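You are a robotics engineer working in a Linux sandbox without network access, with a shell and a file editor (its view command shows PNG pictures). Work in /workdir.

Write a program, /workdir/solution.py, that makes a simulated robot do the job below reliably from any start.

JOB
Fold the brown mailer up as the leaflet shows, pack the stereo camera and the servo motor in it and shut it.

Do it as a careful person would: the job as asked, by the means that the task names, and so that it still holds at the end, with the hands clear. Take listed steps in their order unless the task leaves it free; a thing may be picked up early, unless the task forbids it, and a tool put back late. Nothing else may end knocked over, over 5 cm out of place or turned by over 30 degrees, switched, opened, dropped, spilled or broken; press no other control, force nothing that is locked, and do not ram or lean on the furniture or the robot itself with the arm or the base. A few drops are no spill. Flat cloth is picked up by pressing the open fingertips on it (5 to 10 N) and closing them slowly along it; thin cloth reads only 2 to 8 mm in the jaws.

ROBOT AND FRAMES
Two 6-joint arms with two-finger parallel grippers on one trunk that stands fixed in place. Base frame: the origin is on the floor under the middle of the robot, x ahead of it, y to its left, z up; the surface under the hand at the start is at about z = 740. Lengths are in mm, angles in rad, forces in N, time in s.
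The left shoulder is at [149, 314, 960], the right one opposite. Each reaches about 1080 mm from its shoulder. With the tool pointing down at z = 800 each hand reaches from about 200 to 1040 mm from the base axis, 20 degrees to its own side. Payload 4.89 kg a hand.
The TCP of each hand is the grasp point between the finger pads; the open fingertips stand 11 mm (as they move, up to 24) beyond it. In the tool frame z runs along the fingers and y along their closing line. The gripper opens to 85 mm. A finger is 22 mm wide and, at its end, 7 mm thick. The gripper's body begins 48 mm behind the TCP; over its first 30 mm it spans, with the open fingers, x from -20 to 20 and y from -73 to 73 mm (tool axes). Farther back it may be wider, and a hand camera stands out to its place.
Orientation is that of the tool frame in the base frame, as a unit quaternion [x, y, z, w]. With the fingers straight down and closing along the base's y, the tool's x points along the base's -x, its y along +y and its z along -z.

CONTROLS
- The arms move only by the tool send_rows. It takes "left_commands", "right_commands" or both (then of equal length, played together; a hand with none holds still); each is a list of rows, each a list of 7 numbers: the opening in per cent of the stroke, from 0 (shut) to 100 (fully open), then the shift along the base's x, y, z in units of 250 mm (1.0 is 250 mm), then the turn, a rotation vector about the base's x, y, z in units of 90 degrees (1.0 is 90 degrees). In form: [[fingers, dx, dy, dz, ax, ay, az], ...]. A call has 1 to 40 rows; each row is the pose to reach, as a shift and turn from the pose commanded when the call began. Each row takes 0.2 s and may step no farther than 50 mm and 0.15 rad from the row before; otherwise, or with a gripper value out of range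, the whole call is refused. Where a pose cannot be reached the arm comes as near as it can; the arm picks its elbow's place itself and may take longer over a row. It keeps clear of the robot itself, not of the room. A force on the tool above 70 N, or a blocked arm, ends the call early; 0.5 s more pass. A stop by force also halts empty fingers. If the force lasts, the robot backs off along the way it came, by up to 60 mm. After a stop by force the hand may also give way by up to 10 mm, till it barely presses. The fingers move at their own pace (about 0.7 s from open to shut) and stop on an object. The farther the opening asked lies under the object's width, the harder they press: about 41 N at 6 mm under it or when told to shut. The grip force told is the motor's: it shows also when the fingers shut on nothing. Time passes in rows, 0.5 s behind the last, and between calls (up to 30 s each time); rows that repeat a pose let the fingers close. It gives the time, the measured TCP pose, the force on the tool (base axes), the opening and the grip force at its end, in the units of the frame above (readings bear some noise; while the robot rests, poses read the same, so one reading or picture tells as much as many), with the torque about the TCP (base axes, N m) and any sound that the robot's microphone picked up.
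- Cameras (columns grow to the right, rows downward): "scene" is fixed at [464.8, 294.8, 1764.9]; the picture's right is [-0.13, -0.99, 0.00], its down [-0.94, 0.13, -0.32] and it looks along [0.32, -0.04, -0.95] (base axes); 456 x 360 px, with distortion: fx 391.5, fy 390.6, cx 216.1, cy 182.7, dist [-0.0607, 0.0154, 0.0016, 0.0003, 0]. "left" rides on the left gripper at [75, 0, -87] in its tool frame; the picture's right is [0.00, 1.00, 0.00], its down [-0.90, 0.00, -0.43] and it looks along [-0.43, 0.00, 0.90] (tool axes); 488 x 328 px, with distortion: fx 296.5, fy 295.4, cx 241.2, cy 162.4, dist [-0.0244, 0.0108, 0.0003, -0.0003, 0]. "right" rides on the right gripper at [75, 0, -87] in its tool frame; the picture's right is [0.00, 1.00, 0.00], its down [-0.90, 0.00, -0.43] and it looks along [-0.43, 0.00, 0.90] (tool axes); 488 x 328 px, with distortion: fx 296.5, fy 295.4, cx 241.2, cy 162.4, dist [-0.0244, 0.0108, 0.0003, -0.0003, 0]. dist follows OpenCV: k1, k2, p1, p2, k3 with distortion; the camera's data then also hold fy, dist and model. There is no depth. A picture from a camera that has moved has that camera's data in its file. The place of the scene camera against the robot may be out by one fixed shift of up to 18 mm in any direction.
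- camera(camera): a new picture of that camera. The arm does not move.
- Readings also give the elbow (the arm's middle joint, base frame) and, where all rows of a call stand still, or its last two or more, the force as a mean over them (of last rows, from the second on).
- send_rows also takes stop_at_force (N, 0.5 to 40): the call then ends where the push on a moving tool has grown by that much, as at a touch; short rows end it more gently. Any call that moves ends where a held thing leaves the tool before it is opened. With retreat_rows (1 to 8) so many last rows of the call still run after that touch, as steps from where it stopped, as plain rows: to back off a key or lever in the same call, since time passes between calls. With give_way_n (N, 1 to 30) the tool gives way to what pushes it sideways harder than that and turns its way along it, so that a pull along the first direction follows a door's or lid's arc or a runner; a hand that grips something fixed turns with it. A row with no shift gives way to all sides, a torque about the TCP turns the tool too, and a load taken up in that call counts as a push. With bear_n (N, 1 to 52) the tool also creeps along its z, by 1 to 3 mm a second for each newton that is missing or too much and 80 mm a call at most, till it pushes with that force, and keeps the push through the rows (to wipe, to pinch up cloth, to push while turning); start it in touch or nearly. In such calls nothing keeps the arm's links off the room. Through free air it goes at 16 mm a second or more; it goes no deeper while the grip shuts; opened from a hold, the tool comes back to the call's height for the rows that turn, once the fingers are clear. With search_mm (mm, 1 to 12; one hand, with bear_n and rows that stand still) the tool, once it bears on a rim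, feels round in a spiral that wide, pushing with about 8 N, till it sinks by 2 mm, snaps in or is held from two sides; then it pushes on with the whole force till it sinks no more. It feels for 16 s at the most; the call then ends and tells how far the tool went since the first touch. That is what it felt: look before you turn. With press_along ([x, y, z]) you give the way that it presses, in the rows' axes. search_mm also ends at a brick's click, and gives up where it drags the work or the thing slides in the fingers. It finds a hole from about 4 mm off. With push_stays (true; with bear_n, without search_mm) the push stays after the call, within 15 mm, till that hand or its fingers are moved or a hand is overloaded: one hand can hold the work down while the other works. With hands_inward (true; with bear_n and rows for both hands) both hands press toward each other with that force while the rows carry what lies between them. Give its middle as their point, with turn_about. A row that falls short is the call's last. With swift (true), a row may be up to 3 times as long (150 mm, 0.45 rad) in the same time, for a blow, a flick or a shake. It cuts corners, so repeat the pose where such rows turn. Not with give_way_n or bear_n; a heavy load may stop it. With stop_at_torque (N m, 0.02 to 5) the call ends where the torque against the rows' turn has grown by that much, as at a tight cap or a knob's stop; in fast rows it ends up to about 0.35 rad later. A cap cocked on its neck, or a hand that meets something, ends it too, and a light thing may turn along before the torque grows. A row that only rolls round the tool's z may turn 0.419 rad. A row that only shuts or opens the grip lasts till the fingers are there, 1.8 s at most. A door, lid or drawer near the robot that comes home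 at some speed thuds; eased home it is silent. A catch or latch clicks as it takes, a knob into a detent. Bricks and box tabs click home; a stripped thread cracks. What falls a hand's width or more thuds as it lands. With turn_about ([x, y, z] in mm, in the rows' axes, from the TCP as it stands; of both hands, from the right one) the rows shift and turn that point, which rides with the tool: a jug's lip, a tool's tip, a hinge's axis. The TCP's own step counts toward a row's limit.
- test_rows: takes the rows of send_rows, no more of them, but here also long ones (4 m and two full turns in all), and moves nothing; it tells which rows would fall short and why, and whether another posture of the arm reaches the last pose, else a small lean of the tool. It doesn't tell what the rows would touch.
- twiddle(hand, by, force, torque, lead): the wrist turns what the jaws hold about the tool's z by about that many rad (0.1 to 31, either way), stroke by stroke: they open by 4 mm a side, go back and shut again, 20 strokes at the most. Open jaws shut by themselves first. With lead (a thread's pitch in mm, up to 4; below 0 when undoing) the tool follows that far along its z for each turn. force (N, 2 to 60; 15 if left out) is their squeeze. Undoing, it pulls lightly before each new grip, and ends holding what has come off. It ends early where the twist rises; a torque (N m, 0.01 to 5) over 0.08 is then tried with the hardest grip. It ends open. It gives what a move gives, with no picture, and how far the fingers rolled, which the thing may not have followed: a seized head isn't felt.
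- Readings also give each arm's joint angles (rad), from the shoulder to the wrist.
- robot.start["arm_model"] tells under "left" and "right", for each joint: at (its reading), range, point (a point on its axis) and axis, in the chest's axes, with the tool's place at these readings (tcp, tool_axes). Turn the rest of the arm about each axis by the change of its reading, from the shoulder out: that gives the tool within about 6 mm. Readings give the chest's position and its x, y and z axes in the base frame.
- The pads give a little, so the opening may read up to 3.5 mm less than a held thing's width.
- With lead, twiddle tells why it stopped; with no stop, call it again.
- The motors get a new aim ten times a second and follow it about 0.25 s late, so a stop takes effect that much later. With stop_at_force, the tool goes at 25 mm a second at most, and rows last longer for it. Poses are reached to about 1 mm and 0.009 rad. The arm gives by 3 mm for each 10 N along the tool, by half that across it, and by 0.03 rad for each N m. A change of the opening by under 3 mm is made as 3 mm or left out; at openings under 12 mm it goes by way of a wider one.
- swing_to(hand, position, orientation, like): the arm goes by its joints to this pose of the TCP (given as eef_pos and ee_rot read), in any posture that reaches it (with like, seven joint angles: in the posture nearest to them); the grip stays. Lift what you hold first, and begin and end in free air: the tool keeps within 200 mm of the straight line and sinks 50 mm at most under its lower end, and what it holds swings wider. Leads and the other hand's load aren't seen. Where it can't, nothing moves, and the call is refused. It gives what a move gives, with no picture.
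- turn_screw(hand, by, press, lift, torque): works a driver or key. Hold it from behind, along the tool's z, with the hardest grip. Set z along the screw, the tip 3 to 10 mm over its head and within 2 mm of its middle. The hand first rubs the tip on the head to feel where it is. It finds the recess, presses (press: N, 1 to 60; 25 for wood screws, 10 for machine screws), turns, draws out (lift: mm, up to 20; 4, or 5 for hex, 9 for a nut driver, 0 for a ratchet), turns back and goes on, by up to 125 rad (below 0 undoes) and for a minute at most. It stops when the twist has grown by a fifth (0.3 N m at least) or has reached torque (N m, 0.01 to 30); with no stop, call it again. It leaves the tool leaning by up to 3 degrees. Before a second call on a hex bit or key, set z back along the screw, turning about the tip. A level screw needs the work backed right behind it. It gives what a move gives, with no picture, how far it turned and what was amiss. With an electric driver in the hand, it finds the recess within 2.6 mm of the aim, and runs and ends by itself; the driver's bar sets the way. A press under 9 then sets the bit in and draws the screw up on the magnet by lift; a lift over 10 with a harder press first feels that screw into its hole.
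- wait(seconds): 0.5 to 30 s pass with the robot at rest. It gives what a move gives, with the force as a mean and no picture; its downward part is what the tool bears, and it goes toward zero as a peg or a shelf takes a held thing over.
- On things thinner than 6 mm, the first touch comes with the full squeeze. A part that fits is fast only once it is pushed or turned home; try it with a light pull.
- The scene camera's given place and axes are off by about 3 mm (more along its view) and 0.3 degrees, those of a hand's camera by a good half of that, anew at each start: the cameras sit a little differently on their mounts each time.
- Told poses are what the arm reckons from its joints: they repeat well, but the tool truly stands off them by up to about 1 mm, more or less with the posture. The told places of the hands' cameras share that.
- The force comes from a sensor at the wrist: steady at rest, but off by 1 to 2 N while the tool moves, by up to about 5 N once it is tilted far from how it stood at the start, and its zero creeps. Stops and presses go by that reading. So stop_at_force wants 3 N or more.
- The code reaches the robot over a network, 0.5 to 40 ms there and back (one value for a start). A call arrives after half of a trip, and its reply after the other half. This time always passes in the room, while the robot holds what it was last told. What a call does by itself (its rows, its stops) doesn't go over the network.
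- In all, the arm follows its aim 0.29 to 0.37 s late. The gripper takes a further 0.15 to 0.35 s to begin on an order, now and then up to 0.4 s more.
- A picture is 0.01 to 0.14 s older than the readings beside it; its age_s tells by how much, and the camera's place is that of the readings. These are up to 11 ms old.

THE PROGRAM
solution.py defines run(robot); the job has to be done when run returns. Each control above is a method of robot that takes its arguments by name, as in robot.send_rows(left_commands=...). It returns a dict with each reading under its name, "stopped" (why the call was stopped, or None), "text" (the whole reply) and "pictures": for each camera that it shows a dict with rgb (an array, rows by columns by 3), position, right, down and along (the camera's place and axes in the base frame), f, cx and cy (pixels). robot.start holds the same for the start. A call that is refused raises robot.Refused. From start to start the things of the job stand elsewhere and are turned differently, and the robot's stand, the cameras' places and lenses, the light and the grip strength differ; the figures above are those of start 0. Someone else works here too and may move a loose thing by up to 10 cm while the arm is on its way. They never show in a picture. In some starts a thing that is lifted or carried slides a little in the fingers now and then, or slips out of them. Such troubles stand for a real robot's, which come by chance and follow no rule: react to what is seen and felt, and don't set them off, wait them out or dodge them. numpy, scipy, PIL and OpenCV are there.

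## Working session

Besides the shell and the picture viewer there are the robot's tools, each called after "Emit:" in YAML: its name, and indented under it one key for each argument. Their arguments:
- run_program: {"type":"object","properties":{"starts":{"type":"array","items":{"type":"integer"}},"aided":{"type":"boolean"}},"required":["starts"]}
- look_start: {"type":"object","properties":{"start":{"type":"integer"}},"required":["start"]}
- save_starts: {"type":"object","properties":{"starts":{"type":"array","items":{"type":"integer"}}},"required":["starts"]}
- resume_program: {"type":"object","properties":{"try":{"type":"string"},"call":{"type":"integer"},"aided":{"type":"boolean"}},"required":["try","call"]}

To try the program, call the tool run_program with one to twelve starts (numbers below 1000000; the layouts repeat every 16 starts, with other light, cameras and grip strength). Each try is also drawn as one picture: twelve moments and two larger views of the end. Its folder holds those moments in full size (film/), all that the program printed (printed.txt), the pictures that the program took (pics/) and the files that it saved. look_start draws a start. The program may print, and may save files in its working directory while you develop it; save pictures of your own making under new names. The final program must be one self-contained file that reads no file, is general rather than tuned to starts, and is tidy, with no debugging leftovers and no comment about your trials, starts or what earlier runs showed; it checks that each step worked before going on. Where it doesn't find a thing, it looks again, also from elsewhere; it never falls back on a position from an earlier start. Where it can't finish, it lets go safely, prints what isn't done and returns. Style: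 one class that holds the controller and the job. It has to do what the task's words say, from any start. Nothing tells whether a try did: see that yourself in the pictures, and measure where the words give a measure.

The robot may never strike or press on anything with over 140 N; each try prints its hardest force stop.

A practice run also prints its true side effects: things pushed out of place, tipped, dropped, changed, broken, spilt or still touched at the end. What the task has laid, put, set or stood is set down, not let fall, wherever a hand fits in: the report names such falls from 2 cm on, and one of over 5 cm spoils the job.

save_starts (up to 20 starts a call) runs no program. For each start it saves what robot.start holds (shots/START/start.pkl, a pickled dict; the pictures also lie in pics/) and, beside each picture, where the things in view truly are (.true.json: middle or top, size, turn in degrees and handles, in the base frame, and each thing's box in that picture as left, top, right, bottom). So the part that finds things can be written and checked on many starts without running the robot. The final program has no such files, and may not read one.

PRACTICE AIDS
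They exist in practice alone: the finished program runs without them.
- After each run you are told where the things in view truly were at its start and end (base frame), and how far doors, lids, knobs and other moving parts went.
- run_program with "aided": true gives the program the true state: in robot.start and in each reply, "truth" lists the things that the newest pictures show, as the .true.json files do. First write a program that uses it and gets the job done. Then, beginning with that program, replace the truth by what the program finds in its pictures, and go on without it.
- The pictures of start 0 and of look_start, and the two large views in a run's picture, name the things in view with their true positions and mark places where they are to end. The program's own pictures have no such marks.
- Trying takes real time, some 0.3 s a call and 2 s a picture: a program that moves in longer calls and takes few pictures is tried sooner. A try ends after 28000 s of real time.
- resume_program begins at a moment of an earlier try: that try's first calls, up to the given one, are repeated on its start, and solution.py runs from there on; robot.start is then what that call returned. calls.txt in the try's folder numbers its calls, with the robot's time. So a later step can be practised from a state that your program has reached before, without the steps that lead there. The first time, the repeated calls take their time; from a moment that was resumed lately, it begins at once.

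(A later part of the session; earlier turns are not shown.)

```bash
cd /workdir && cat dev/v_plan.py && wc -l src/*.py && cat src/a_head.py
```

```text
exec(open('/workdir/dev/off.py').read())
ims=[]
for n in eval(sys.argv[1]):
    b=make(n); T=tbox(b.truth['brown mailer']); t=time.time()
    sh=b.prepared('scene',b.robot.start['pictures']['scene']); b.box=shift(700,200,741.5)
    b.spot_mailer(sh); b.fit_mailer([sh],5); rough=b.box; b.box=T
    b.mounts['scene'][:3]+=(b.box-rough)[:3,3]@sh['pose'][:3,:3]; b.fit_mailer([sh],1,['scene']); b.note_items(sh); b.map_table([sh])
    # the arms are in these pictures: drop the things that they make
    X,Y=np.meshgrid(MAP_CORNER[0]+5*np.arange(260),MAP_CORNER[1]+5*np.arange(340))
    fam=T[1,3]<200
    for k in ('things','tall'):
        m=(b.maps[k]<0)&(X>(500 if fam else 720)); f=(~m).astype(np.uint8)
        b.maps[k]=5*(cv2.distanceTransform(f,cv2.DIST_L2,5)-cv2.distanceTransform(1-f,cv2.DIST_L2,5)).clip(-200,200)
    spot=b.work_spot(); b.items[SERVO]=spot@shift(SERVO_PLACE); t=time.time()
    try: c,name,c1,c2,way=b.choose_handle('left',spot)
    except RuntimeError as e: print(n,e); continue
    print(n,spot[:2,3],'%.0f'%c,name,c1[1],c2[1],'clear %.0f'%min(b.room('things',apply(p,RIM)).min() for p in way),'mid %.0f'%min(b.room('edge',apply(p,45*V)) for p in way),'%.1fs'%(time.time()-t),b.mounts['scene'])
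    im=np.clip(b.plan_view(sh,MAP_CORNER,MAP_CELLS,MAP_CELL)*190,0,255).astype(np.uint8)
    px=lambda p: np.round((p[...,:2]-MAP_CORNER)/MAP_CELL).astype(np.int32)
    for k,p in enumerate(way[5::5]):
        b.box=p; cv2.drawContours(im,blobs(b.silhouette(im.shape[:2],px)),-1,(0,50*k,255-50*k),1)
    cr,out,L=flap(name); cv2.polylines(im,[px(np.array([apply(p,cr) for p in way]))],False,(255,0,0),2); cv2.circle(im,tuple(px(apply(spot,SERVO_PLACE)).tolist()),5,(255,128,0),-1)
    ims.append(np.ascontiguousarray(im.transpose(1,0,2)[::-1,::-1])[40:,30:290])
sheet(ims,6)
  163 src/a_head.py
  180 src/b_motion.py
  270 src/c_see.py
  113 src/d_bring.py
  294 src/e_fold.py
  162 src/f_pack.py
   90 src/g_shut.py
   96 src/h_job.py
 1368 total
"""Folds the brown mailer, packs the stereo camera and the servo motor in it and shuts it.

Lengths are in mm and angles in degrees unless said otherwise.  The mailer's frame has its origin in the
middle of the base panel, u to the mailer's right, v toward the lid and w up.  Points on the card are
given as they lie on the flat blank.  A hand's pose is that of the middle between its fingertips.
"""
import re

import cv2
import numpy as np
from scipy.spatial.transform import Rotation

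HANDS = ("left", "right")
SIDE = {"left": -1, "right": 1}
OTHER = {"left": "right", "right": "left"}
U, V, W = np.eye(3)
OPEN = 85.0
HALF_CARD = 1.5
FINGER = 6.5
STARTED = 11
CAMERA, SERVO = "stereo camera", "servo motor"
ITEM_OUTLINES = {name: np.array([(x, y, 0), (-x, y, 0), (-x, -y, 0), (x, -y, 0)]) for name, x, y in ((CAMERA, 45, 17), (SERVO, 27, 22))}
SERVO_PLACE = np.array([25.0, -178, -HALF_CARD])
MAP_CORNER, MAP_CELLS, MAP_CELL = np.array([100, -700]), (260, 340), 5


def sin(degrees):
    return np.sin(np.radians(degrees))


def cos(degrees):
    return np.cos(np.radians(degrees))


def unit(vector):
    return np.asarray(vector, float) / np.linalg.norm(vector)


def shift(*vector):
    pose = np.eye(4)
    pose[:3, 3] = np.ravel(vector)
    return pose


def spin(axis, degrees, about=(0, 0, 0)):
    pose = np.eye(4)
    pose[:3, :3] = cv2.Rodrigues(unit(axis) * np.radians(degrees))[0]
    pose[:3, 3] = about - pose[:3, :3] @ about
    return pose


def frame(origin, along, camera):
    """The hand's pose with the fingers pointing `along` and its camera on the side `camera`."""
    z = unit(along)
    y = unit(np.cross(z, camera))
    pose = shift(origin)
    pose[:3, :3] = np.column_stack([np.cross(y, z), y, z])
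    return pose


def apply(pose, points):
    return np.asarray(points, float) @ pose[:3, :3].T + pose[:3, 3]


def nudge(offset):
    """The pose for a small shift (the first three numbers) and a small turn in degrees (the last three)."""
    pose = shift(offset[:3])
    pose[:3, :3] = cv2.Rodrigues(np.radians(offset[3:6]))[0]
    return pose


def placed(x, y, z, yaw):
    return shift(x, y, z) @ spin(W, yaw)


def level(azimuth):
    return np.array([cos(azimuth), sin(azimuth), 0.0])


def heading(pose):
    return np.degrees(np.arctan2(pose[1, 0], pose[0, 0]))


def wrapped(degrees):
    return (degrees + 180) % 360 - 180


def turn_between(first, second):
    return Rotation.from_matrix(second[:3, :3] @ first[:3, :3].T).as_rotvec()


def tip_reach(gap):
    """How far the fingertips stand beyond the TCP: they swing forward as the gripper shuts."""
    return 11 + 57.15 * (np.sqrt(1 - (gap / 114.3 - 0.103) ** 2) - 0.767)


def hues(colours):
    """How much warmer than the table these colours are, and how light."""
    return np.log((colours[..., 0] + 1e-3) / (colours[..., 2] + 1e-3)), colours.mean(-1)


def disc(radius):
    return cv2.getStructuringElement(cv2.MORPH_ELLIPSE, (2 * int(radius) + 1,) * 2)


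def blobs(mask):
    return cv2.findContours(mask, cv2.RETR_EXTERNAL, cv2.CHAIN_APPROX_SIMPLE)[0]


def creases():
    """For each panel of the blank: the panel it hangs on, a point on the crease and the crease's axis."""
    table = {"front": (None, -54 * V, -U), "back": (None, 54 * V, U),
             "lid": ("back", 113 * V, U), "tuck": ("lid", 217.5 * V, U)}
    for side, s in SIDE.items():
        for name, parent, u in (("front ear", "front", 85), ("back ear", "back", 85), ("wing", "lid", 77),
                                ("outer", None, 88), ("top", side + " outer", 147), ("inner", side + " top", 154)):
            table[f"{side} {name}"] = (parent, s * u * U, -s * V)
    return table


def outlines():
    """For each panel of the blank (None is the base): the corners of its outline."""
    halves = {None: [(88, -54), (88, 54)], "back": [(85, 54), (85, 113)], "lid": [(77, 113), (77, 217.5)],
              "front": [(0, -102.5), (7, -105.5), (10, -112.5), (85, -112.5), (85, -54)],
              "tuck": [(73, 217.5), (73, 251), (71.5, 258.5), (67, 265), (60.5, 269), (53, 270.5)]}
    table = {name: half + [(-u, v) for u, v in half[::-1] if u] for name, half in halves.items()}
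    ear = [(85, 56), (131, 56), (134.5, 59), (134.5, 95), (108, 109.5), (85, 111)]
    inner = [(154, 51), (211, 48), (211, 36), (213.5, 35), (213.5, 20), (211, 19)]
    right = {"front ear": [(u, -v) for u, v in ear], "back ear": ear,
             "wing": [(77, 116), (83, 116.5), (98, 126), (114, 141), (126.5, 160), (126.5, 194), (77, 211)],
             "outer": [(88, -55), (147, -55), (147, 55), (88, 55)], "top": [(147, -52), (154, -52), (154, 52), (147, 52)],
             "inner": inner + [(u, -v) for u, v in inner[::-1]]}
    for side, s in SIDE.items():
        table.update({f"{side} {name}": [(s * u, v) for u, v in corners] for name, corners in right.items()})
    return {name: np.array([(u, v, 0.0) for u, v in corners]) for name, corners in table.items()}


def edge_marks(corners, spacing=6):
    """Points along an outline, away from its corners, and the outward direction at each."""
    points, outward = [], []
    ahead = np.roll(corners, -1, axis=0) - corners
    sense = np.sign(np.cross(corners, ahead)[:, 2].sum())
    for corner, edge in zip(corners, ahead):
        count = int(np.linalg.norm(edge) / spacing)
        points += [corner + (k + 0.5) / count * edge for k in range(count)]
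        outward += [sense * np.cross(unit(edge), W)] * count
    return np.array(points), np.array(outward)


CREASES = creases()
OUTLINES = outlines()
RIM = np.vstack([edge_marks(corners, 18)[0].reshape(-1, 3) for corners in OUTLINES.values()] + list(OUTLINES.values()))
MARKS = {name: edge_marks(corners) for name, corners in OUTLINES.items()}


def flap(name):
    """Where a flap is best started: a point on its crease, the way to its edge and how far that is."""
    if name == "front":
        return np.array([-42.0, -54, 0]), -V, 58.5
    side, kind = name.split(" ", 1)
    u, v, length = {"back ear": (85, 77, 49.5), "inner": (154, 0, 57), "wing": (77, 177, 49.5)}[kind]
    return np.array([SIDE[side] * u, v, 0.0]), SIDE[side] * U, length
```

```bash
cd /workdir && cat src/b_motion.py
```

```text
class MailerPacker:
    def __init__(self, robot):
        self.robot = robot
        self.now = dict(robot.start)
        self.arms = robot.start["arm_model"]
        self.aim = {hand: self.measured(hand) for hand in HANDS}
        self.gap = {hand: min(OPEN, self.now[hand + "_finger_gap"]) for hand in HANDS}
        self.table = 740.0
        self.box = self.spot = shift(700, 0, self.table + HALF_CARD)
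        self.folds = dict.fromkeys(CREASES, 0.0)
        self.clicks, self.pushing = 0, set()
        self.unloaded = {hand: self.force(hand) for hand in HANDS}
        self.items, self.casts, self.maps, self.seen = {}, {}, {}, {}
        self.mounts = {camera: np.zeros(6) for camera in (*HANDS, "scene")}

    # ------------------------------------------------------------------ arms

    def measured(self, hand):
        pose = shift(self.now[hand + "_eef_pos"])
        pose[:3, :3] = Rotation.from_quat(self.now[hand + "_ee_rot"]).as_matrix()
        return pose

    def tips(self, hand):
        return self.aim[hand] @ shift(tip_reach(self.gap[hand]) * W)

    def force(self, hand):
        return np.array(self.now[hand + "_force"], float)

    def chain(self, hand, joints):
        """The TCP's pose at these joint angles (rad), with a point on each joint's axis and the axes."""
        arm = self.arms[hand]
        pose, points, axes = shift(self.now["chest position"]), [], []
        for k, angle in zip((0, 1, 3, 4, 5, 6), joints):
            point, axis = np.array(arm["point"][k]), np.array(arm["axis"][k])
            points.append(apply(pose, point))
            axes.append(pose[:3, :3] @ axis)
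            pose = pose @ spin(axis, np.degrees(angle - arm["at"][k]), point)
        tool = frame(arm["tcp"], arm["tool_axes"][2], arm["tool_axes"][0])
        return pose @ tool, np.array(points), np.array(axes)

    def joints_for(self, hand, tcp):
        """Joint angles for a pose of the TCP in the arm's starting posture, or None where it is out of reach."""
        joints = np.delete(self.arms[hand]["at"], 2).astype(float)
        for _ in range(40):
            pose, points, axes = self.chain(hand, joints)
            z = pose[:3, 2]
            error = np.r_[(tcp[:3, 3] - pose[:3, 3]) / 300, np.cross(z, tcp[:3, 2])]
            if np.abs(error).max() < 1e-3:
                roll = turn_between(pose, tcp) @ axes[5]
                joints[5] = (joints[5] + roll + np.pi) % (2 * np.pi) - np.pi
                return joints
            slope = np.hstack([np.cross(axes, pose[:3, 3] - points) / 300, axes - np.outer(axes @ z, z)])[:5].T
            step = np.linalg.solve(slope.T @ slope + 1e-4 * np.eye(5), slope.T @ error)
            joints[:5] += step * min(1, 0.35 / np.abs(step).max())
        return None

    def rows_for(self, hand, way, step, turn):
        """Cuts a list of (pose, gap) into short steps."""
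        last, rows = self.tips(hand), []
        for pose, gap in way:
            move, rotation = pose[:3, 3] - last[:3, 3], turn_between(last, pose)
            swing = 24 * np.linalg.norm(rotation)
            count = int(np.ceil(max(np.linalg.norm(move) / step, (np.linalg.norm(move) + swing) / 36,
                                    np.degrees(np.linalg.norm(rotation)) / turn, 1) - 1e-6))
            for part in np.arange(1, count + 1) / count:
                row = shift(last[:3, 3] + part * move)
                row[:3, :3] = cv2.Rodrigues(part * rotation)[0] @ last[:3, :3]
                rows.append((row, gap))
            last = pose
        return rows

    def move(self, ways, step=36, turn=8, carrying=False, **options):
        """Plays a list of (pose, gap) for one or both hands.  Gives the reason of an early stop, or None.
        Card that moves in the jaws is reported as lost; that ends the move only if the hand is `carrying`."""
        rows = {hand: self.rows_for(hand, way, step, turn) for hand, way in ways.items()}
        while any(rows.values()):
            count = min(40, max(map(len, rows.values())))
            parts = {hand: [(pose @ shift(-tip_reach(gap) * W), gap) for pose, gap in (way + way[-1:] * count)[:count]]
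                     for hand, way in rows.items() if way}
            commands = {hand + "_commands": [
                [float(np.clip(100 * gap / OPEN, 0, 100))]
                + ((pose[:3, 3] - self.aim[hand][:3, 3]) / 250).tolist()
                + (turn_between(self.aim[hand], pose) / (np.pi / 2)).tolist() for pose, gap in part]
                for hand, part in parts.items()}
            self.now.update(self.robot.send_rows(**commands, **options))
            self.clicks += self.now["text"].count("click")
            stop, row = self.now["stopped"], re.search(r"stopped in row (\d+)", self.now["text"])
            done = min(count, int(row[1])) if stop and row else count
            for hand, part in parts.items():
                self.aim[hand], self.gap[hand] = part[done - 1]
            if stop:
                rows = {hand: rows[hand][min(done, len(rows[hand])) - 1:] if rows.get(hand) else [(self.tips(hand), self.gap[hand])]
                        for hand in HANDS if hand in rows or hand not in self.pushing}
            else:
                rows = {hand: way[done:] for hand, way in rows.items()}
            for hand in HANDS:
                if stop or hand in parts and hand in self.pushing:
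                    self.aim[hand] = self.measured(hand)
            self.pushing -= set(parts)
            if stop and (carrying or "left the tool" not in self.now["text"]):
                return stop
            rows = {hand: self.rows_for(hand, way, step, turn) for hand, way in rows.items()}
        return None

    def push_down(self, hand, newtons):
        """The hand keeps pushing down with this force until it is moved again."""
        self.move({hand: [(self.tips(hand), self.gap[hand])] * 8}, bear_n=float(newtons + self.unloaded[hand][2]),
                  press_along=[0, 0, -1], push_stays=True)
        self.pushing.add(hand)

    def grip(self, hand, gap):
        self.move({hand: [(self.tips(hand), gap)] * 4})

    def back_off(self, hand, distance, gap=None):
        self.move({hand: [(self.tips(hand) @ shift(-distance * W), self.gap[hand] if gap is None else gap)]})

    def route(self, hand, goal, gap, via=()):
        """A way through free air over the points `via`; the hand turns as its joints allow."""
        start = self.tips(hand)
        first = np.delete(self.now[hand + "_joint angles"], 2)
        last = self.joints_for(hand, goal @ shift(-tip_reach(gap) * W))
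        if last is None:
            raise RuntimeError(f"the {hand} hand can't reach its place")
        corners = np.array([start[:3, 3], *via, goal[:3, 3]])
        lengths = np.r_[0, np.cumsum(np.linalg.norm(np.diff(corners, axis=0), axis=1) + 1e-6)]
        count = int(max(lengths[-1] / 30, np.abs(last - first).max() / 0.1, 1)) + 1
        way = []
        for part in np.arange(1, count) / count:
            pose = self.chain(hand, first + part * (last - first))[0]
            pose[:3, 3] = [np.interp(part * lengths[-1], lengths, axis) for axis in corners.T]
            way.append((pose, gap))
        return way + [(goal, gap)]

    def travel(self, hand, goal, gap, via=()):
        """Goes to a pose in free air.  There the hand must stand where it is aimed, which sets the aim right."""
        if self.move({hand: self.route(hand, goal, gap, via)}):
            raise RuntimeError(f"the {hand} hand met something on its way")
        off = np.linalg.inv(self.aim[hand]) @ self.measured(hand)
        if "out of reach" not in self.now["text"] and (np.linalg.norm(off[:3, 3]) > 1.6 or np.linalg.norm(turn_between(off, np.eye(4))) > 0.02):
            self.now.update(self.robot.wait(seconds=0.5))
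            self.aim[hand] = self.measured(hand)
            self.move({hand: [(goal, gap)]})
        self.unloaded[hand] = self.force(hand)

    def fly(self, hand, goal, gap):
        """Up, across and down, well over the things that lie on the table."""
        ends = [self.tips(hand)[:3, 3], goal[:3, 3]]
        self.travel(hand, goal, gap, [(*end[:2], max(end[2], self.table + 130)) for end in ends])

    def park(self, *hands):
        """Takes the hands up and aside, out of the scene camera's view."""
        ways = {}
        for hand in hands:
            goal = frame((370, -490 * SIDE[hand], self.table + 350), -W, -U)
            ways[hand] = self.route(hand, goal, OPEN, [(*self.tips(hand)[:2, 3], max(self.tips(hand)[2, 3], self.table + 300))])
        self.move(ways)

    def hazards(self, hand, poses):
        """The hazard and the wrist's roll for poses that follow one another, as far as the arm can follow them."""
        found = []
        for pose in poses:
            hazard = self.hazard(hand, pose)
            roll = self.joints_for(hand, pose @ shift(-18 * W))[5] if np.isfinite(hazard) else np.nan
            if np.isnan(roll) or found and abs(roll - found[-1][1]) > np.pi:
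                break
            found.append((hazard, roll))
        return found

    def hazard(self, hand, tips):
        """What speaks against a pose of the hand: 0 where the arm reaches it easily and clear of tall things."""
        joints = self.joints_for(hand, tips @ shift(-18 * W))
        if joints is None or joints[2] < 0.38 or abs(joints[5]) > 2.98:
            return np.inf
        points = self.chain(hand, joints)[1]
        body = np.vstack([apply(tips, [(0, 0, 0), (0, 50, -75), (0, -50, -75), (82, 0, -124), (0, 0, -160), (0, 0, -242)]), points[3:5]])
        radius = np.array([20, 30, 30, 25, 50, 55, 65, 60])
        low = body[:, 2] - radius < self.table + 280
        return np.sum(low * np.maximum(0, radius + 15 - self.room("tall", body))) + max(0, 280 - np.linalg.norm((points[5] - points[0])[:2]))
```

```bash
cd /workdir && cat src/d_bring.py
```

```text
    # ------------------------------------------------------------------ bringing the blank near

    def work_spot(self):
        """A place in front of the robot where the blank lies squarely on the table, with room for both hands."""
        fingers = [(s * u, v, 0) for s in (-1, 1) for u, v in ((228, 0), (150, 77), (42, -132))]

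        def cost(spot):
            rim = apply(spot, RIM)
            return (np.maximum(0, 12 - self.room("edge", apply(spot, fingers))).sum()
                    + 2 * max(0, 40 - self.room("edge", apply(spot, SERVO_PLACE)))
                    + max(0, -self.room("edge", rim).min()) / 2 + 2 * max(0, 40 - self.room("things", rim).min())
                    + np.linalg.norm(spot[:2, 3] - (420, 0)) / 15)

        return min((placed(x, y, self.table + HALF_CARD, -90) for x in range(400, 640, 5) for y in range(-80, 101, 5)), key=cost)

    def plan_slide(self, goal, turn):
        """The poses by which the blank slides to `goal` while it turns by `turn`, and what speaks against them."""
        start, parts = self.box, np.linspace(0, 1, 31)
        bulges = np.stack([np.sin(k * np.pi * parts) / k for k in (1, 2, 3)], 1)
        first, last = np.r_[start[:2, 3], heading(start)], np.r_[goal[:2, 3], heading(start) + turn]
        straight = first + parts[:, None] * (last - first)
        items = [apply(pose, ITEM_OUTLINES[name] * (0.7, 0, 0))[:2, :2] for name, pose in self.items.items()]

        def clearance(points):
            room = self.room("things", points)
            for name, ends in zip(self.items, items):
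                room = np.minimum(room, np.linalg.norm(points[..., None, :] - ends, axis=-1).min(-1) - ITEM_OUTLINES[name][0, 1])
            return room

        def costs(weights):
            paths = straight + bulges @ weights
            turned = np.exp(1j * np.radians(paths[..., 2:])) * np.r_[RIM[:, 0] + 1j * RIM[:, 1], 45j] + paths[..., :1] + 1j * paths[..., 1:2]
            points = np.stack([turned.real, turned.imag], -1)
            edge = self.room("edge", points)
            return ((np.maximum(0, 28 - clearance(points).min(-1)) ** 2).sum(1) / 40 + np.maximum(0, 80 - edge[..., -1]).sum(1)
                    + np.maximum(0, -edge).mean(-1).sum(1) / 4 + np.linalg.norm(np.diff(paths, axis=1) * (1, 1, 3), axis=-1).sum(1) / 15)

        random, mean, spread = np.random.default_rng(0), np.zeros((3, 3)), np.tile([70.0, 70, 25], (3, 1))
        for _ in range(9):
            trials = mean + spread * random.standard_normal((60, 3, 3))
            best = trials[np.argsort(costs(trials))[:10]]
            mean, spread = best.mean(0), 0.3 * spread + 0.7 * best.std(0)
        return [placed(x, y, start[2, 3], yaw) for x, y, yaw in straight + bulges @ mean], costs(mean[None])[0]

    def choose_handle(self, hand, failed):
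        """The flap by which the blank is slid, the camera's sides for starting and for holding it, and the way,
        which ends early where the wrist has to take a new grip.  `failed` lists the flaps tried in vain."""
        turn = wrapped(heading(self.spot) - heading(self.box))
        slides = [self.plan_slide(self.spot, angle) for angle in (turn, turn - 360 * np.sign(turn)) if abs(angle) < 250]
        choices = []
        for name in ("left inner", "right inner", "left wing", "right wing"):
            crease, out, length = flap(name)

            def holding(fold, reach, side):
                up = cos(fold) * out + sin(fold) * W
                return frame(crease + reach * up, -up, side * V)

            def starting(side):
                flat = frame(crease + 28 * out - 10 * W, -W, side * V)
                arc = self.hazards(hand, [self.box @ spin(np.cross(out, W), fold, crease) @ flat for fold in range(0, 56, 11)])
                return sum(hazard for hazard, _ in arc) / 3 if len(arc) == 6 else np.inf

            fingers = apply(self.box, [crease + (length + ahead) * out for ahead in (10, 35)])
            cost = 3 * np.maximum(0, 25 - self.room("things", fingers)).sum() + 25 * failed.count(name) ** 2
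            for pose in self.items.values():
                cost += 3 * np.maximum(0, 62 - np.linalg.norm((fingers - pose[:3, 3])[:, :2], axis=1)).sum()
            starts = {side: 0 for side in (-1, 1)}
            if self.folds[name] < STARTED:
                cost += 30 + 50 * ("wing" in name) + 10 * max(0, 12 - self.room("edge", apply(self.box, crease - 5 * out)))
                starts = {side: starting(side) for side in starts}
            for side in (-1, 1):
                start, start_side = min((hazard + 10 * (other != side), other) for other, hazard in starts.items())
                scoop = [self.box @ holding(fold, reach, side) for fold, reach in ((43, length + 45), (43, length - 25), (59, length - 11))]
                for way, slide in slides if np.isfinite(start) else ():
                    along = self.hazards(hand, scoop + [pose @ holding(75, length - 11, side) for pose in way[::2]])
                    for count in range(len(scoop) + 5, len(along) + 1):
                        end = 2 * (count - len(scoop)) - 1
                        total = cost + start + slide + sum(hazard for hazard, _ in along[:count]) / 2 + 4 * abs(along[count - 1][1])
                        choices.append((total + (end < len(way)) * (194 - 4 * end), name, start_side * V, side * V, way[:end]))
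        if not choices:
            raise RuntimeError("no flap of the blank is within reach")
        return min(choices, key=lambda choice: choice[0])

    def slide_blank(self, hand, name, grasp, way):
        """The flap's spring sends the blank a little away from the hand as it lets go; the way allows for that."""
        self.bend(hand, name, grasp, {name: 75})
        handle, kick = np.linalg.inv(self.box) @ self.panel(name) @ grasp, 8 * flap(name)[1]
        self.move({hand: [(pose @ shift(part * kick) @ handle, 0) for pose, part in zip(way, np.linspace(0, 1, len(way)))]},
                  step=16, turn=3.5, carrying=True)
        reached = self.tips(hand) @ np.linalg.inv(handle)
        self.box = placed(*reached[:2, 3], self.table + HALF_CARD, heading(reached))
        if self.hazard(hand, self.panel(name, {name: 58}) @ grasp) < 10:
            self.bend(hand, name, grasp, {name: 58})
        self.grip(hand, 30)
        self.move({hand: [(shift(70 * W) @ self.tips(hand), 30)]})
        self.box, self.folds[name] = self.box @ shift(-kick), 36

    def bring_blank(self):
        """Takes the blank by a flap and slides it to the work spot."""
        hand, failed = "left", []
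        for attempt in range(9):
            off = np.linalg.inv(self.spot) @ self.box
            if np.linalg.norm(off[:2, 3]) < 12 + 3 * attempt and abs(heading(off)) < 6:
                return
            _, name, start_side, side, way = self.choose_handle(hand, failed)
            grasp = self.scoop(hand, name, side) if self.folds[name] >= STARTED or self.tip_up(hand, name, start_side) else None
            if grasp is None:
                failed.append(name)
            else:
                self.slide_blank(hand, name, grasp, way)
            self.find_mailer(hand)
            self.folds[name] = self.seen.get(name, 0.0) if self.folds[name] else 0.0
        raise RuntimeError("the blank doesn't come along")
```

```bash
cd /workdir && cat src/e_fold.py
```

```text
    # ------------------------------------------------------------------ folding

    def pinch(self, hand, pose, to=0, gap=34, via=(), standoff=70):
        """Comes up along the fingers and shuts them on the card, or to the gap `to` as a loose fork."""
        self.travel(hand, pose @ shift(-standoff * W), gap, via)
        self.move({hand: [(pose, gap)]}, step=15)
        self.move({hand: [(pose, part) for part in np.linspace(gap, to, 5)[1:]] + [(pose, to)] * 3})

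    def holds_card(self, hand):
        return 1.5 < self.now[hand + "_finger_gap"] < 5

    def bend(self, hand, name, grasp, *stages, press=0.0, hold=0):
        """Carries a panel in the fingers so that the creases go through the given angles."""
        way = []
        for stage in stages:
            count = int(np.ceil(max(abs(angle - self.folds[key]) for key, angle in stage.items()) / 6)) or 1
            start = dict(self.folds)
            for part in np.arange(1, count + 1) / count:
                self.folds.update({key: start[key] + part * (angle - start[key]) for key, angle in stage.items()})
                way.append((shift(-press * W) @ self.panel(name) @ grasp, self.gap[hand]))
        self.move({hand: way + way[-1:] * hold})

    def let_go(self, hand, gap=26, distance=80):
        self.grip(hand, gap)
        self.back_off(hand, distance)

    def bear_down(self, hand, newtons):
        """Sets the hand's height so that it pushes down with this force and stays stiff."""
        for _ in range(4):
            missing = newtons - (self.force(hand) - self.unloaded[hand])[2]
            if abs(missing) < 0.25 * newtons:
                return
            self.move({hand: [(shift(-np.clip(missing / 3.5, -3, 3) * W) @ self.tips(hand), self.gap[hand])] * 2})

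    def tip_up(self, hand, name, camera, angle=55, depth=13, via=()):
        """Starts a flat flap with one hand: one fingertip bears on the crease, the other pad carries the edge up."""
        crease, out, length = flap(name)
        axis, heel = np.cross(out, W), crease - 1.5 * out + HALF_CARD * W
        span = length + 1.5 - FINGER

        def straddle(fold, height, slack):
            flat = frame(heel + (FINGER + (span + max(slack, 0)) / 2) * out, -W, camera)
            return self.box @ shift(height * W) @ spin(axis, 0.97 * fold - 2, heel) @ flat, span + slack

        self.travel(hand, *straddle(0, 70, 7), via)
        if not self.sight(self.picture(hand), 2) and not self.holds_card(OTHER[hand]):
            return False
        self.move({hand: [straddle(0, 40, 7), straddle(0, 4, 7)]}, step=15)
        self.move({hand: [straddle(0, -depth, 7)] * 2}, step=4)
        self.move({hand: [straddle(0, -depth, slack) for slack in (3, -1, -9, -9, -9, -9)]})
        arc = [straddle(fold, -depth, -9) for fold in (2, 4, 7, *np.linspace(10, angle, 12))]
        self.move({hand: arc + arc[-1:] * 10})
        self.move({hand: [straddle(fold, -depth, -9) for fold in np.linspace(angle, 24, 6)[1:]]
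                   + [straddle(24, -7, 0), straddle(24, -2, 0), straddle(24, 2, 9), straddle(24, 5, 9), straddle(24, 65, 9)]})
        self.folds[name] = 0.34 * angle
        return True

    def started(self, hand, name, play):
        """Looks whether a flap stands high enough for a finger to get under it."""
        self.sight(self.picture(hand), play)
        angle = self.seen.get(name, self.folds[name])
        self.folds[name] = angle if angle > 7 else 0.0
        return angle > 7

    def scoop(self, hand, name, camera):
        """Slides the lower finger under a started flap of the loose blank and pinches it by its edge."""
        crease, out, length = flap(name)
        up, inward = cos(43) * out + sin(43) * W, cos(43) * W - sin(43) * out

        def jaws(ahead, height, gap):
            edge = crease + length * (cos(self.folds[name]) * out + sin(self.folds[name]) * W)
            return self.box @ frame(edge - ahead * out + height * W - 11 * up + (gap / 2 - 1.5) * inward, -up, camera), gap

        self.travel(hand, *jaws(-25, 60, 24))
        if not self.started(hand, name, 3) or not self.seen:
            return None
        self.move({hand: [jaws(-25, 60, 24), jaws(-25, 0, 24), jaws(0, -1, 24)]}, step=8)
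        self.move({hand: [jaws(0, 3, 24), jaws(0, 7, 17), jaws(0, 11, 10)] + [jaws(0, 14, 0)] * 4})
        self.box = self.box @ shift(length * (cos(self.folds[name]) - cos(43)) * out)
        self.folds[name] = 43
        grasp = frame(crease + (length - 11) * out, -out, camera)
        self.bend(hand, name, grasp, {name: 43})
        if self.holds_card(hand):
            return grasp
        self.let_go(hand)
        return None

    def shovel(self, hand, name, camera, grasp):
        """With the mailer held, the lower finger slides under a started flap and lifts it into the jaws."""
        crease, out, length = flap(name)
        inward = cos(52) * W - sin(52) * out

        def lower_tip(distance, height):
            tip = crease + distance * out + height * W
            return self.box @ frame(tip + 20 * inward, -(cos(52) * out + sin(52) * W), camera), 40

        self.travel(hand, *lower_tip(length + 18, 55), self.detour(hand) if "inner" in name else ())
        if not self.started(hand, name, 2):
            return False
        low, self.folds[name] = max(4.5, length * sin(self.folds[name]) - 13), 55
        goal, normal = self.panel(name) @ grasp, self.panel(name)[:3, 2]
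        self.move({hand: [lower_tip(length + 13, low), lower_tip(length - 14, low), lower_tip(22, 17),
                          (shift(18.5 * normal) @ goal, 40)]}, step=8)
        self.move({hand: [(shift((gap - 3) / 2 * normal) @ goal, gap) for gap in (33, 26, 19, 12)] + [(goal, 0)] * 4})
        if self.holds_card(hand):
            return True
        self.let_go(hand)
        self.folds[name] = 0.0
        return False

    def take_flap(self, hand, name, camera, grasp, start):
        """Gets a flap of the held mailer into the jaws; `start` raises it off the table where it lies flat."""
        for _ in range(4):
            if self.folds[name] < STARTED:
                start()
            if self.shovel(hand, name, camera, grasp):
                return
        raise RuntimeError(f"the {name} panel won't come up")

    def front_grasp(self, u, slant=0.0, camera=U, up=27):
        return frame((u, -54 - up, 0), (-sin(slant), cos(slant), 0), camera)

    def ear_grasp(self, side, wall, slant, out, up):
        s, t = SIDE[side], 1 if wall == "back" else -1
        return frame((s * (85 + out), t * (54 + up), 0), (-s * sin(slant), -t * cos(slant), 0), s * t * U)

    def hold_grasp(self, hand):
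        return self.front_grasp(42 * SIDE[hand], 25 * SIDE[hand], SIDE[hand] * U)

    def hold_front(self, hand):
        """Takes over the front wall from the other hand.  Bearing on the table with it holds the mailer still."""
        for _ in range(3):
            self.pinch(hand, shift(-1 * W) @ self.panel("front") @ self.hold_grasp(hand), via=self.detour(hand), standoff=60)
            if self.holds_card(hand):
                self.let_go(OTHER[hand])
                self.bear_down(hand, 9)
                return
            self.let_go(hand, 34)
            self.sight(self.picture(hand))
        raise RuntimeError("the front wall can't be taken over")

    def detour(self, hand, v=None):
        here = apply(np.linalg.inv(self.box), self.tips(hand)[:3, 3])
        return [apply(self.box, (SIDE[hand] * max(abs(here[0]), 130), here[1] if v is None else v, max(here[2], 125)))]

    def pin_base(self):
        """The right hand presses the loose blank down, in line with the push that will start the front wall."""
        pin = frame((flap("front")[0][0], 42, HALF_CARD), (-0.35, -0.42, -0.84), U + 0.6 * V)
        self.travel("right", shift(70 * W) @ self.box @ pin, 0, self.detour("right"))
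        if not self.sight(self.picture("right"), 2):
            return False
        self.move({"right": [(shift(4 * W) @ self.box @ pin, 0)]}, step=15)
        self.move({"right": [(shift(-3 * W) @ self.box @ pin, 0)] * 2}, step=3)
        self.push_down("right", 20)
        return True

    def start_front_wall(self):
        """A pad pushes on the front wall's edge and carries it up by friction."""
        crease, out, length = flap("front")

        def pad(fold, reach, height=0.0):
            tip = crease + reach * (cos(fold) * out + sin(fold) * W) + (height - min(fold / 3.5, 8)) * W
            return self.box @ frame(tip + 24 * (sin(12) * W - cos(12) * out), -(sin(12) * out + cos(12) * W), -U), 48

        self.travel("left", *pad(0, length + 7, 70), self.detour("left"))
        self.sight(self.picture("left"), 2)
        self.move({"left": [pad(0, length + 7, 5)]}, step=15)
        self.move({"left": [pad(0, length + 7, -1), pad(0, length - 5, -1), pad(0, length - 5, -1)]}, step=2.5)
        self.move({"left": [pad(fold, length - 5 + fold / 15, -1) for fold in (2, 4, 7, *range(10, 56, 5), 55, 55, 55, 55)]
                   + [pad(35, length + 1, 6), pad(25, length + 16, 12), pad(25, length + 20, 35)]})
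        self.folds["front"] = 17

    def raise_front_wall(self):
        """Card springs back, so each crease is folded well past square and held there for a moment."""
        grasp, pin = self.hold_grasp("left"), self.tips("right")
        self.take_flap("left", "front", -U, grasp, self.start_front_wall)
        self.move({"right": [(shift(apply(self.box, (150, -30, 125)) - pin[:3, 3]) @ pin, 0)]})
        self.bend("left", "front", grasp, {"front": 128}, hold=12)
        self.bend("left", "front", grasp, {"front": 68})
        if not self.holds_card("left"):
            raise RuntimeError("the front wall has slipped away")

    def raise_back_wall(self, hand):
        """The back wall is raised by one of its ears."""
        ear = hand + " back ear"
        grasp = self.ear_grasp(hand, "back", 48, 20, 22)
        self.take_flap(hand, ear, -V, grasp, lambda: self.tip_up(hand, ear, -V, via=self.detour(hand)))
        self.bend(hand, ear, grasp, {"back": 30, ear: 42}, {"back": 72, ear: 2}, {"back": 128, ear: -2}, press=1, hold=12)
        self.bend(hand, ear, grasp, {"back": 52, ear: 18})
        if not self.release_card(hand, 26):
            raise RuntimeError("the back wall has slipped away")
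        self.folds["back"] = 51

    def release_card(self, hand, gap=20, distance=80):
        """Lets go of a panel, and tells whether it was still in the jaws."""
        if self.gap[hand]:
            self.grip(hand, 0)
        held = self.holds_card(hand)
        self.let_go(hand, gap, distance)
        return held

    def fold_ear(self, hand, wall):
        """The jaws take the ear as a loose fork.  At the back the hand comes in more upright than the wall
        leans and draws the ear toward it, which keeps the arm near the robot."""
        ear, lean = f"{hand} {wall} ear", self.folds[wall]
        grasp = self.ear_grasp(hand, wall, 42, 29, 27) if wall == "back" else self.ear_grasp(hand, wall, 0, 37, 34)
        for self.folds[ear] in (self.folds[ear], 30, 60):
            pose = self.panel(ear) @ grasp
            if wall == "back":
                self.folds.update({"back": 88, ear: max(16, self.folds[ear])})
                pose[:3, :3] = (self.panel(ear) @ grasp)[:3, :3]
                self.pinch(hand, shift(4 * self.box[:3, 1]) @ pose, 30, 44, self.detour(hand), standoff=45)
            else:
                self.pinch(hand, pose, 20, 36, self.detour(hand), standoff=55)
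            self.move({hand: [(self.panel(ear) @ grasp, gap) for gap in (13, 6, 6, 6)]})
            self.bend(hand, ear, grasp, {ear: 60, wall: min(72, self.folds[wall])}, {ear: 140, wall: lean}, hold=10)
            self.bend(hand, ear, grasp, {ear: 64})
            if self.release_card(hand):
                return
        raise RuntimeError(f"the {ear} won't fold in")

    def raise_side(self, hand):
        """Creases the inner wall, then stands the outer wall up by it."""
        s, inner, outer = SIDE[hand], hand + " inner", hand + " outer"
        grasp = frame((183 * s, 0, 0), -s * U, -V)
        self.take_flap(hand, inner, -V, grasp, lambda: self.tip_up(hand, inner, -V, 42, via=self.detour(hand)))
        self.bend(hand, inner, grasp, {outer: 15, inner: 78}, hold=5)
        self.bend(hand, inner, grasp, {outer: 50, inner: 30}, {outer: 89, inner: 15}, hold=10)
        self.bend(hand, inner, grasp, {outer: 42, inner: 30})
        if not self.release_card(hand, 20, 60):
            raise RuntimeError(f"the {hand} side wall has slipped away")

    def right_walls(self, hand):
        """The other hand stands the front wall up.  This one rights the back wall by the top of its ear and
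        comes to rest on both ears of its side, which keeps both walls upright."""
        s, other = SIDE[hand], OTHER[hand]
        self.bend(other, "front", self.hold_grasp(other), {"front": 90}, press=3)

        def on_ear(part, press):
            wall = self.folds["back"] + part * (90 - self.folds["back"])
            up, inward = cos(wall) * V + sin(wall) * W, cos(wall) * W - sin(wall) * V
            corner = 54 * V + 46.2 * up + 40 * inward + s * (95 - 9 * part) * U + press * (0.48 * -inward - 0.88 * up)
            tilt, gap = 17 * part - 10, 13 if part > 0.45 else 0
            ahead = -cos(tilt) * V - sin(tilt) * W
            return self.box @ frame(corner + (FINGER + gap / 2) * ahead, sin(tilt) * V - cos(tilt) * W, s * U), gap

        self.travel(hand, shift(60 * W) @ on_ear(0, 0)[0], 0, self.detour(hand))
        self.move({hand: [on_ear(0, -4)]}, step=12)
        self.move({hand: [on_ear(0, 3)] + [on_ear(part, 4) for part in np.linspace(0, 1, 15)]
                   + [(shift(-3 * s * self.box[:3, 0]) @ on_ear(1, 4)[0], 13)] * 2}, step=5)
        self.push_down(hand, 15)
        self.folds.update({"back": 90, hand + " back ear": 88, hand + " front ear": 88})
        self.let_go(other)

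    def astride(self, hand, u, w, gap, tilt=38, lean=0):
        """The jaws across a side wall, with the lowest corner of the inner pad at u and w."""
        s = SIDE[hand]
        along = spin(U, tilt)[:3, :3] @ (-s * sin(lean) * U - cos(lean) * W)
        corner = np.array([s * u, 0.8 * (tilt - 8), w + 11 * sin(tilt)])
        return self.box @ frame(corner + gap / 2 * (s * cos(lean) * U - sin(lean) * W), along, -V), gap

    def roll_side(self, hand):
        """Pushes the inner wall over the top and down into the mailer.  If the other hand bears on the ears, it
        eases off on the way: the side wall's top won't pass between end walls that lean inward."""
        def shove(*places):
            self.move({hand: [self.astride(hand, u, w, gap, 8, lean) for u, w, gap, lean in places]}, step=8)

        other = OTHER[hand]
        self.travel(hand, *self.astride(hand, 216, 104, 0, 8, 45), self.detour(hand))
        self.sight(self.picture(hand), 2)
        shove((216, 44, 0, 45), (190, 36, 0, 45), (160, 55, 0, 45), (130, 77, 0, 42), (110, 86, 0, 37))
        if other in self.pushing:
            height = 4.9 + 0.3 * (self.force(other) - self.unloaded[other])[2]
            self.move({other: [(shift(height * W) @ self.tips(other), self.gap[other])] * 2})
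        shove((88, 97, 0, 32), (66, 93, 0, 20), (56, 83, 20, 8), (54, 79, 38, 4))
        self.move({hand: [self.astride(hand, *place) for place in (
            (52, 75, 54, 10), (49, 55, 54, 20), (50, 43, 48, 27), (52, 29, 41, 34), (55, 20, 37), (58, 15, 33))]}, 5, 4)
        self.move({hand: [self.astride(hand, u, 15 - (u - 60) / 5, 87 - u) for u in (60, 63, 66, 69, 72, 75)]})

    def seat_tabs(self, hand):
        """A light pinch keeps the tabs over their slots while the palm presses the wall's top down until both
        click.  The hand ends up holding the mailer by this wall."""
        clicks = self.clicks
        for deep in (-13, -16, -18):
            self.move({hand: [self.astride(hand, 85, 11, 0)] * 5})
            if not 7.5 < self.now[hand + "_finger_gap"] < 11.5:
                break
            self.move({hand: [self.astride(hand, 81.5, w, 7) for w in (11, 11, 11, 11, deep, deep)]
                       + [self.astride(hand, 74.5, deep, 21)] * 4 + [self.astride(hand, 74.5, 9, 21)]}, step=2.5)
            if self.clicks >= clicks + 2:
                self.move({hand: [self.astride(hand, 85, 9, 0)] * 5 + [self.astride(hand, 85, 6, 0)]})
                self.folds.update({f"{hand} {name}": 90 for name in ("front ear", "back ear", "outer", "top", "inner")})
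                return
        raise RuntimeError(f"the tabs of the {hand} side wall aren't in their slots")
```

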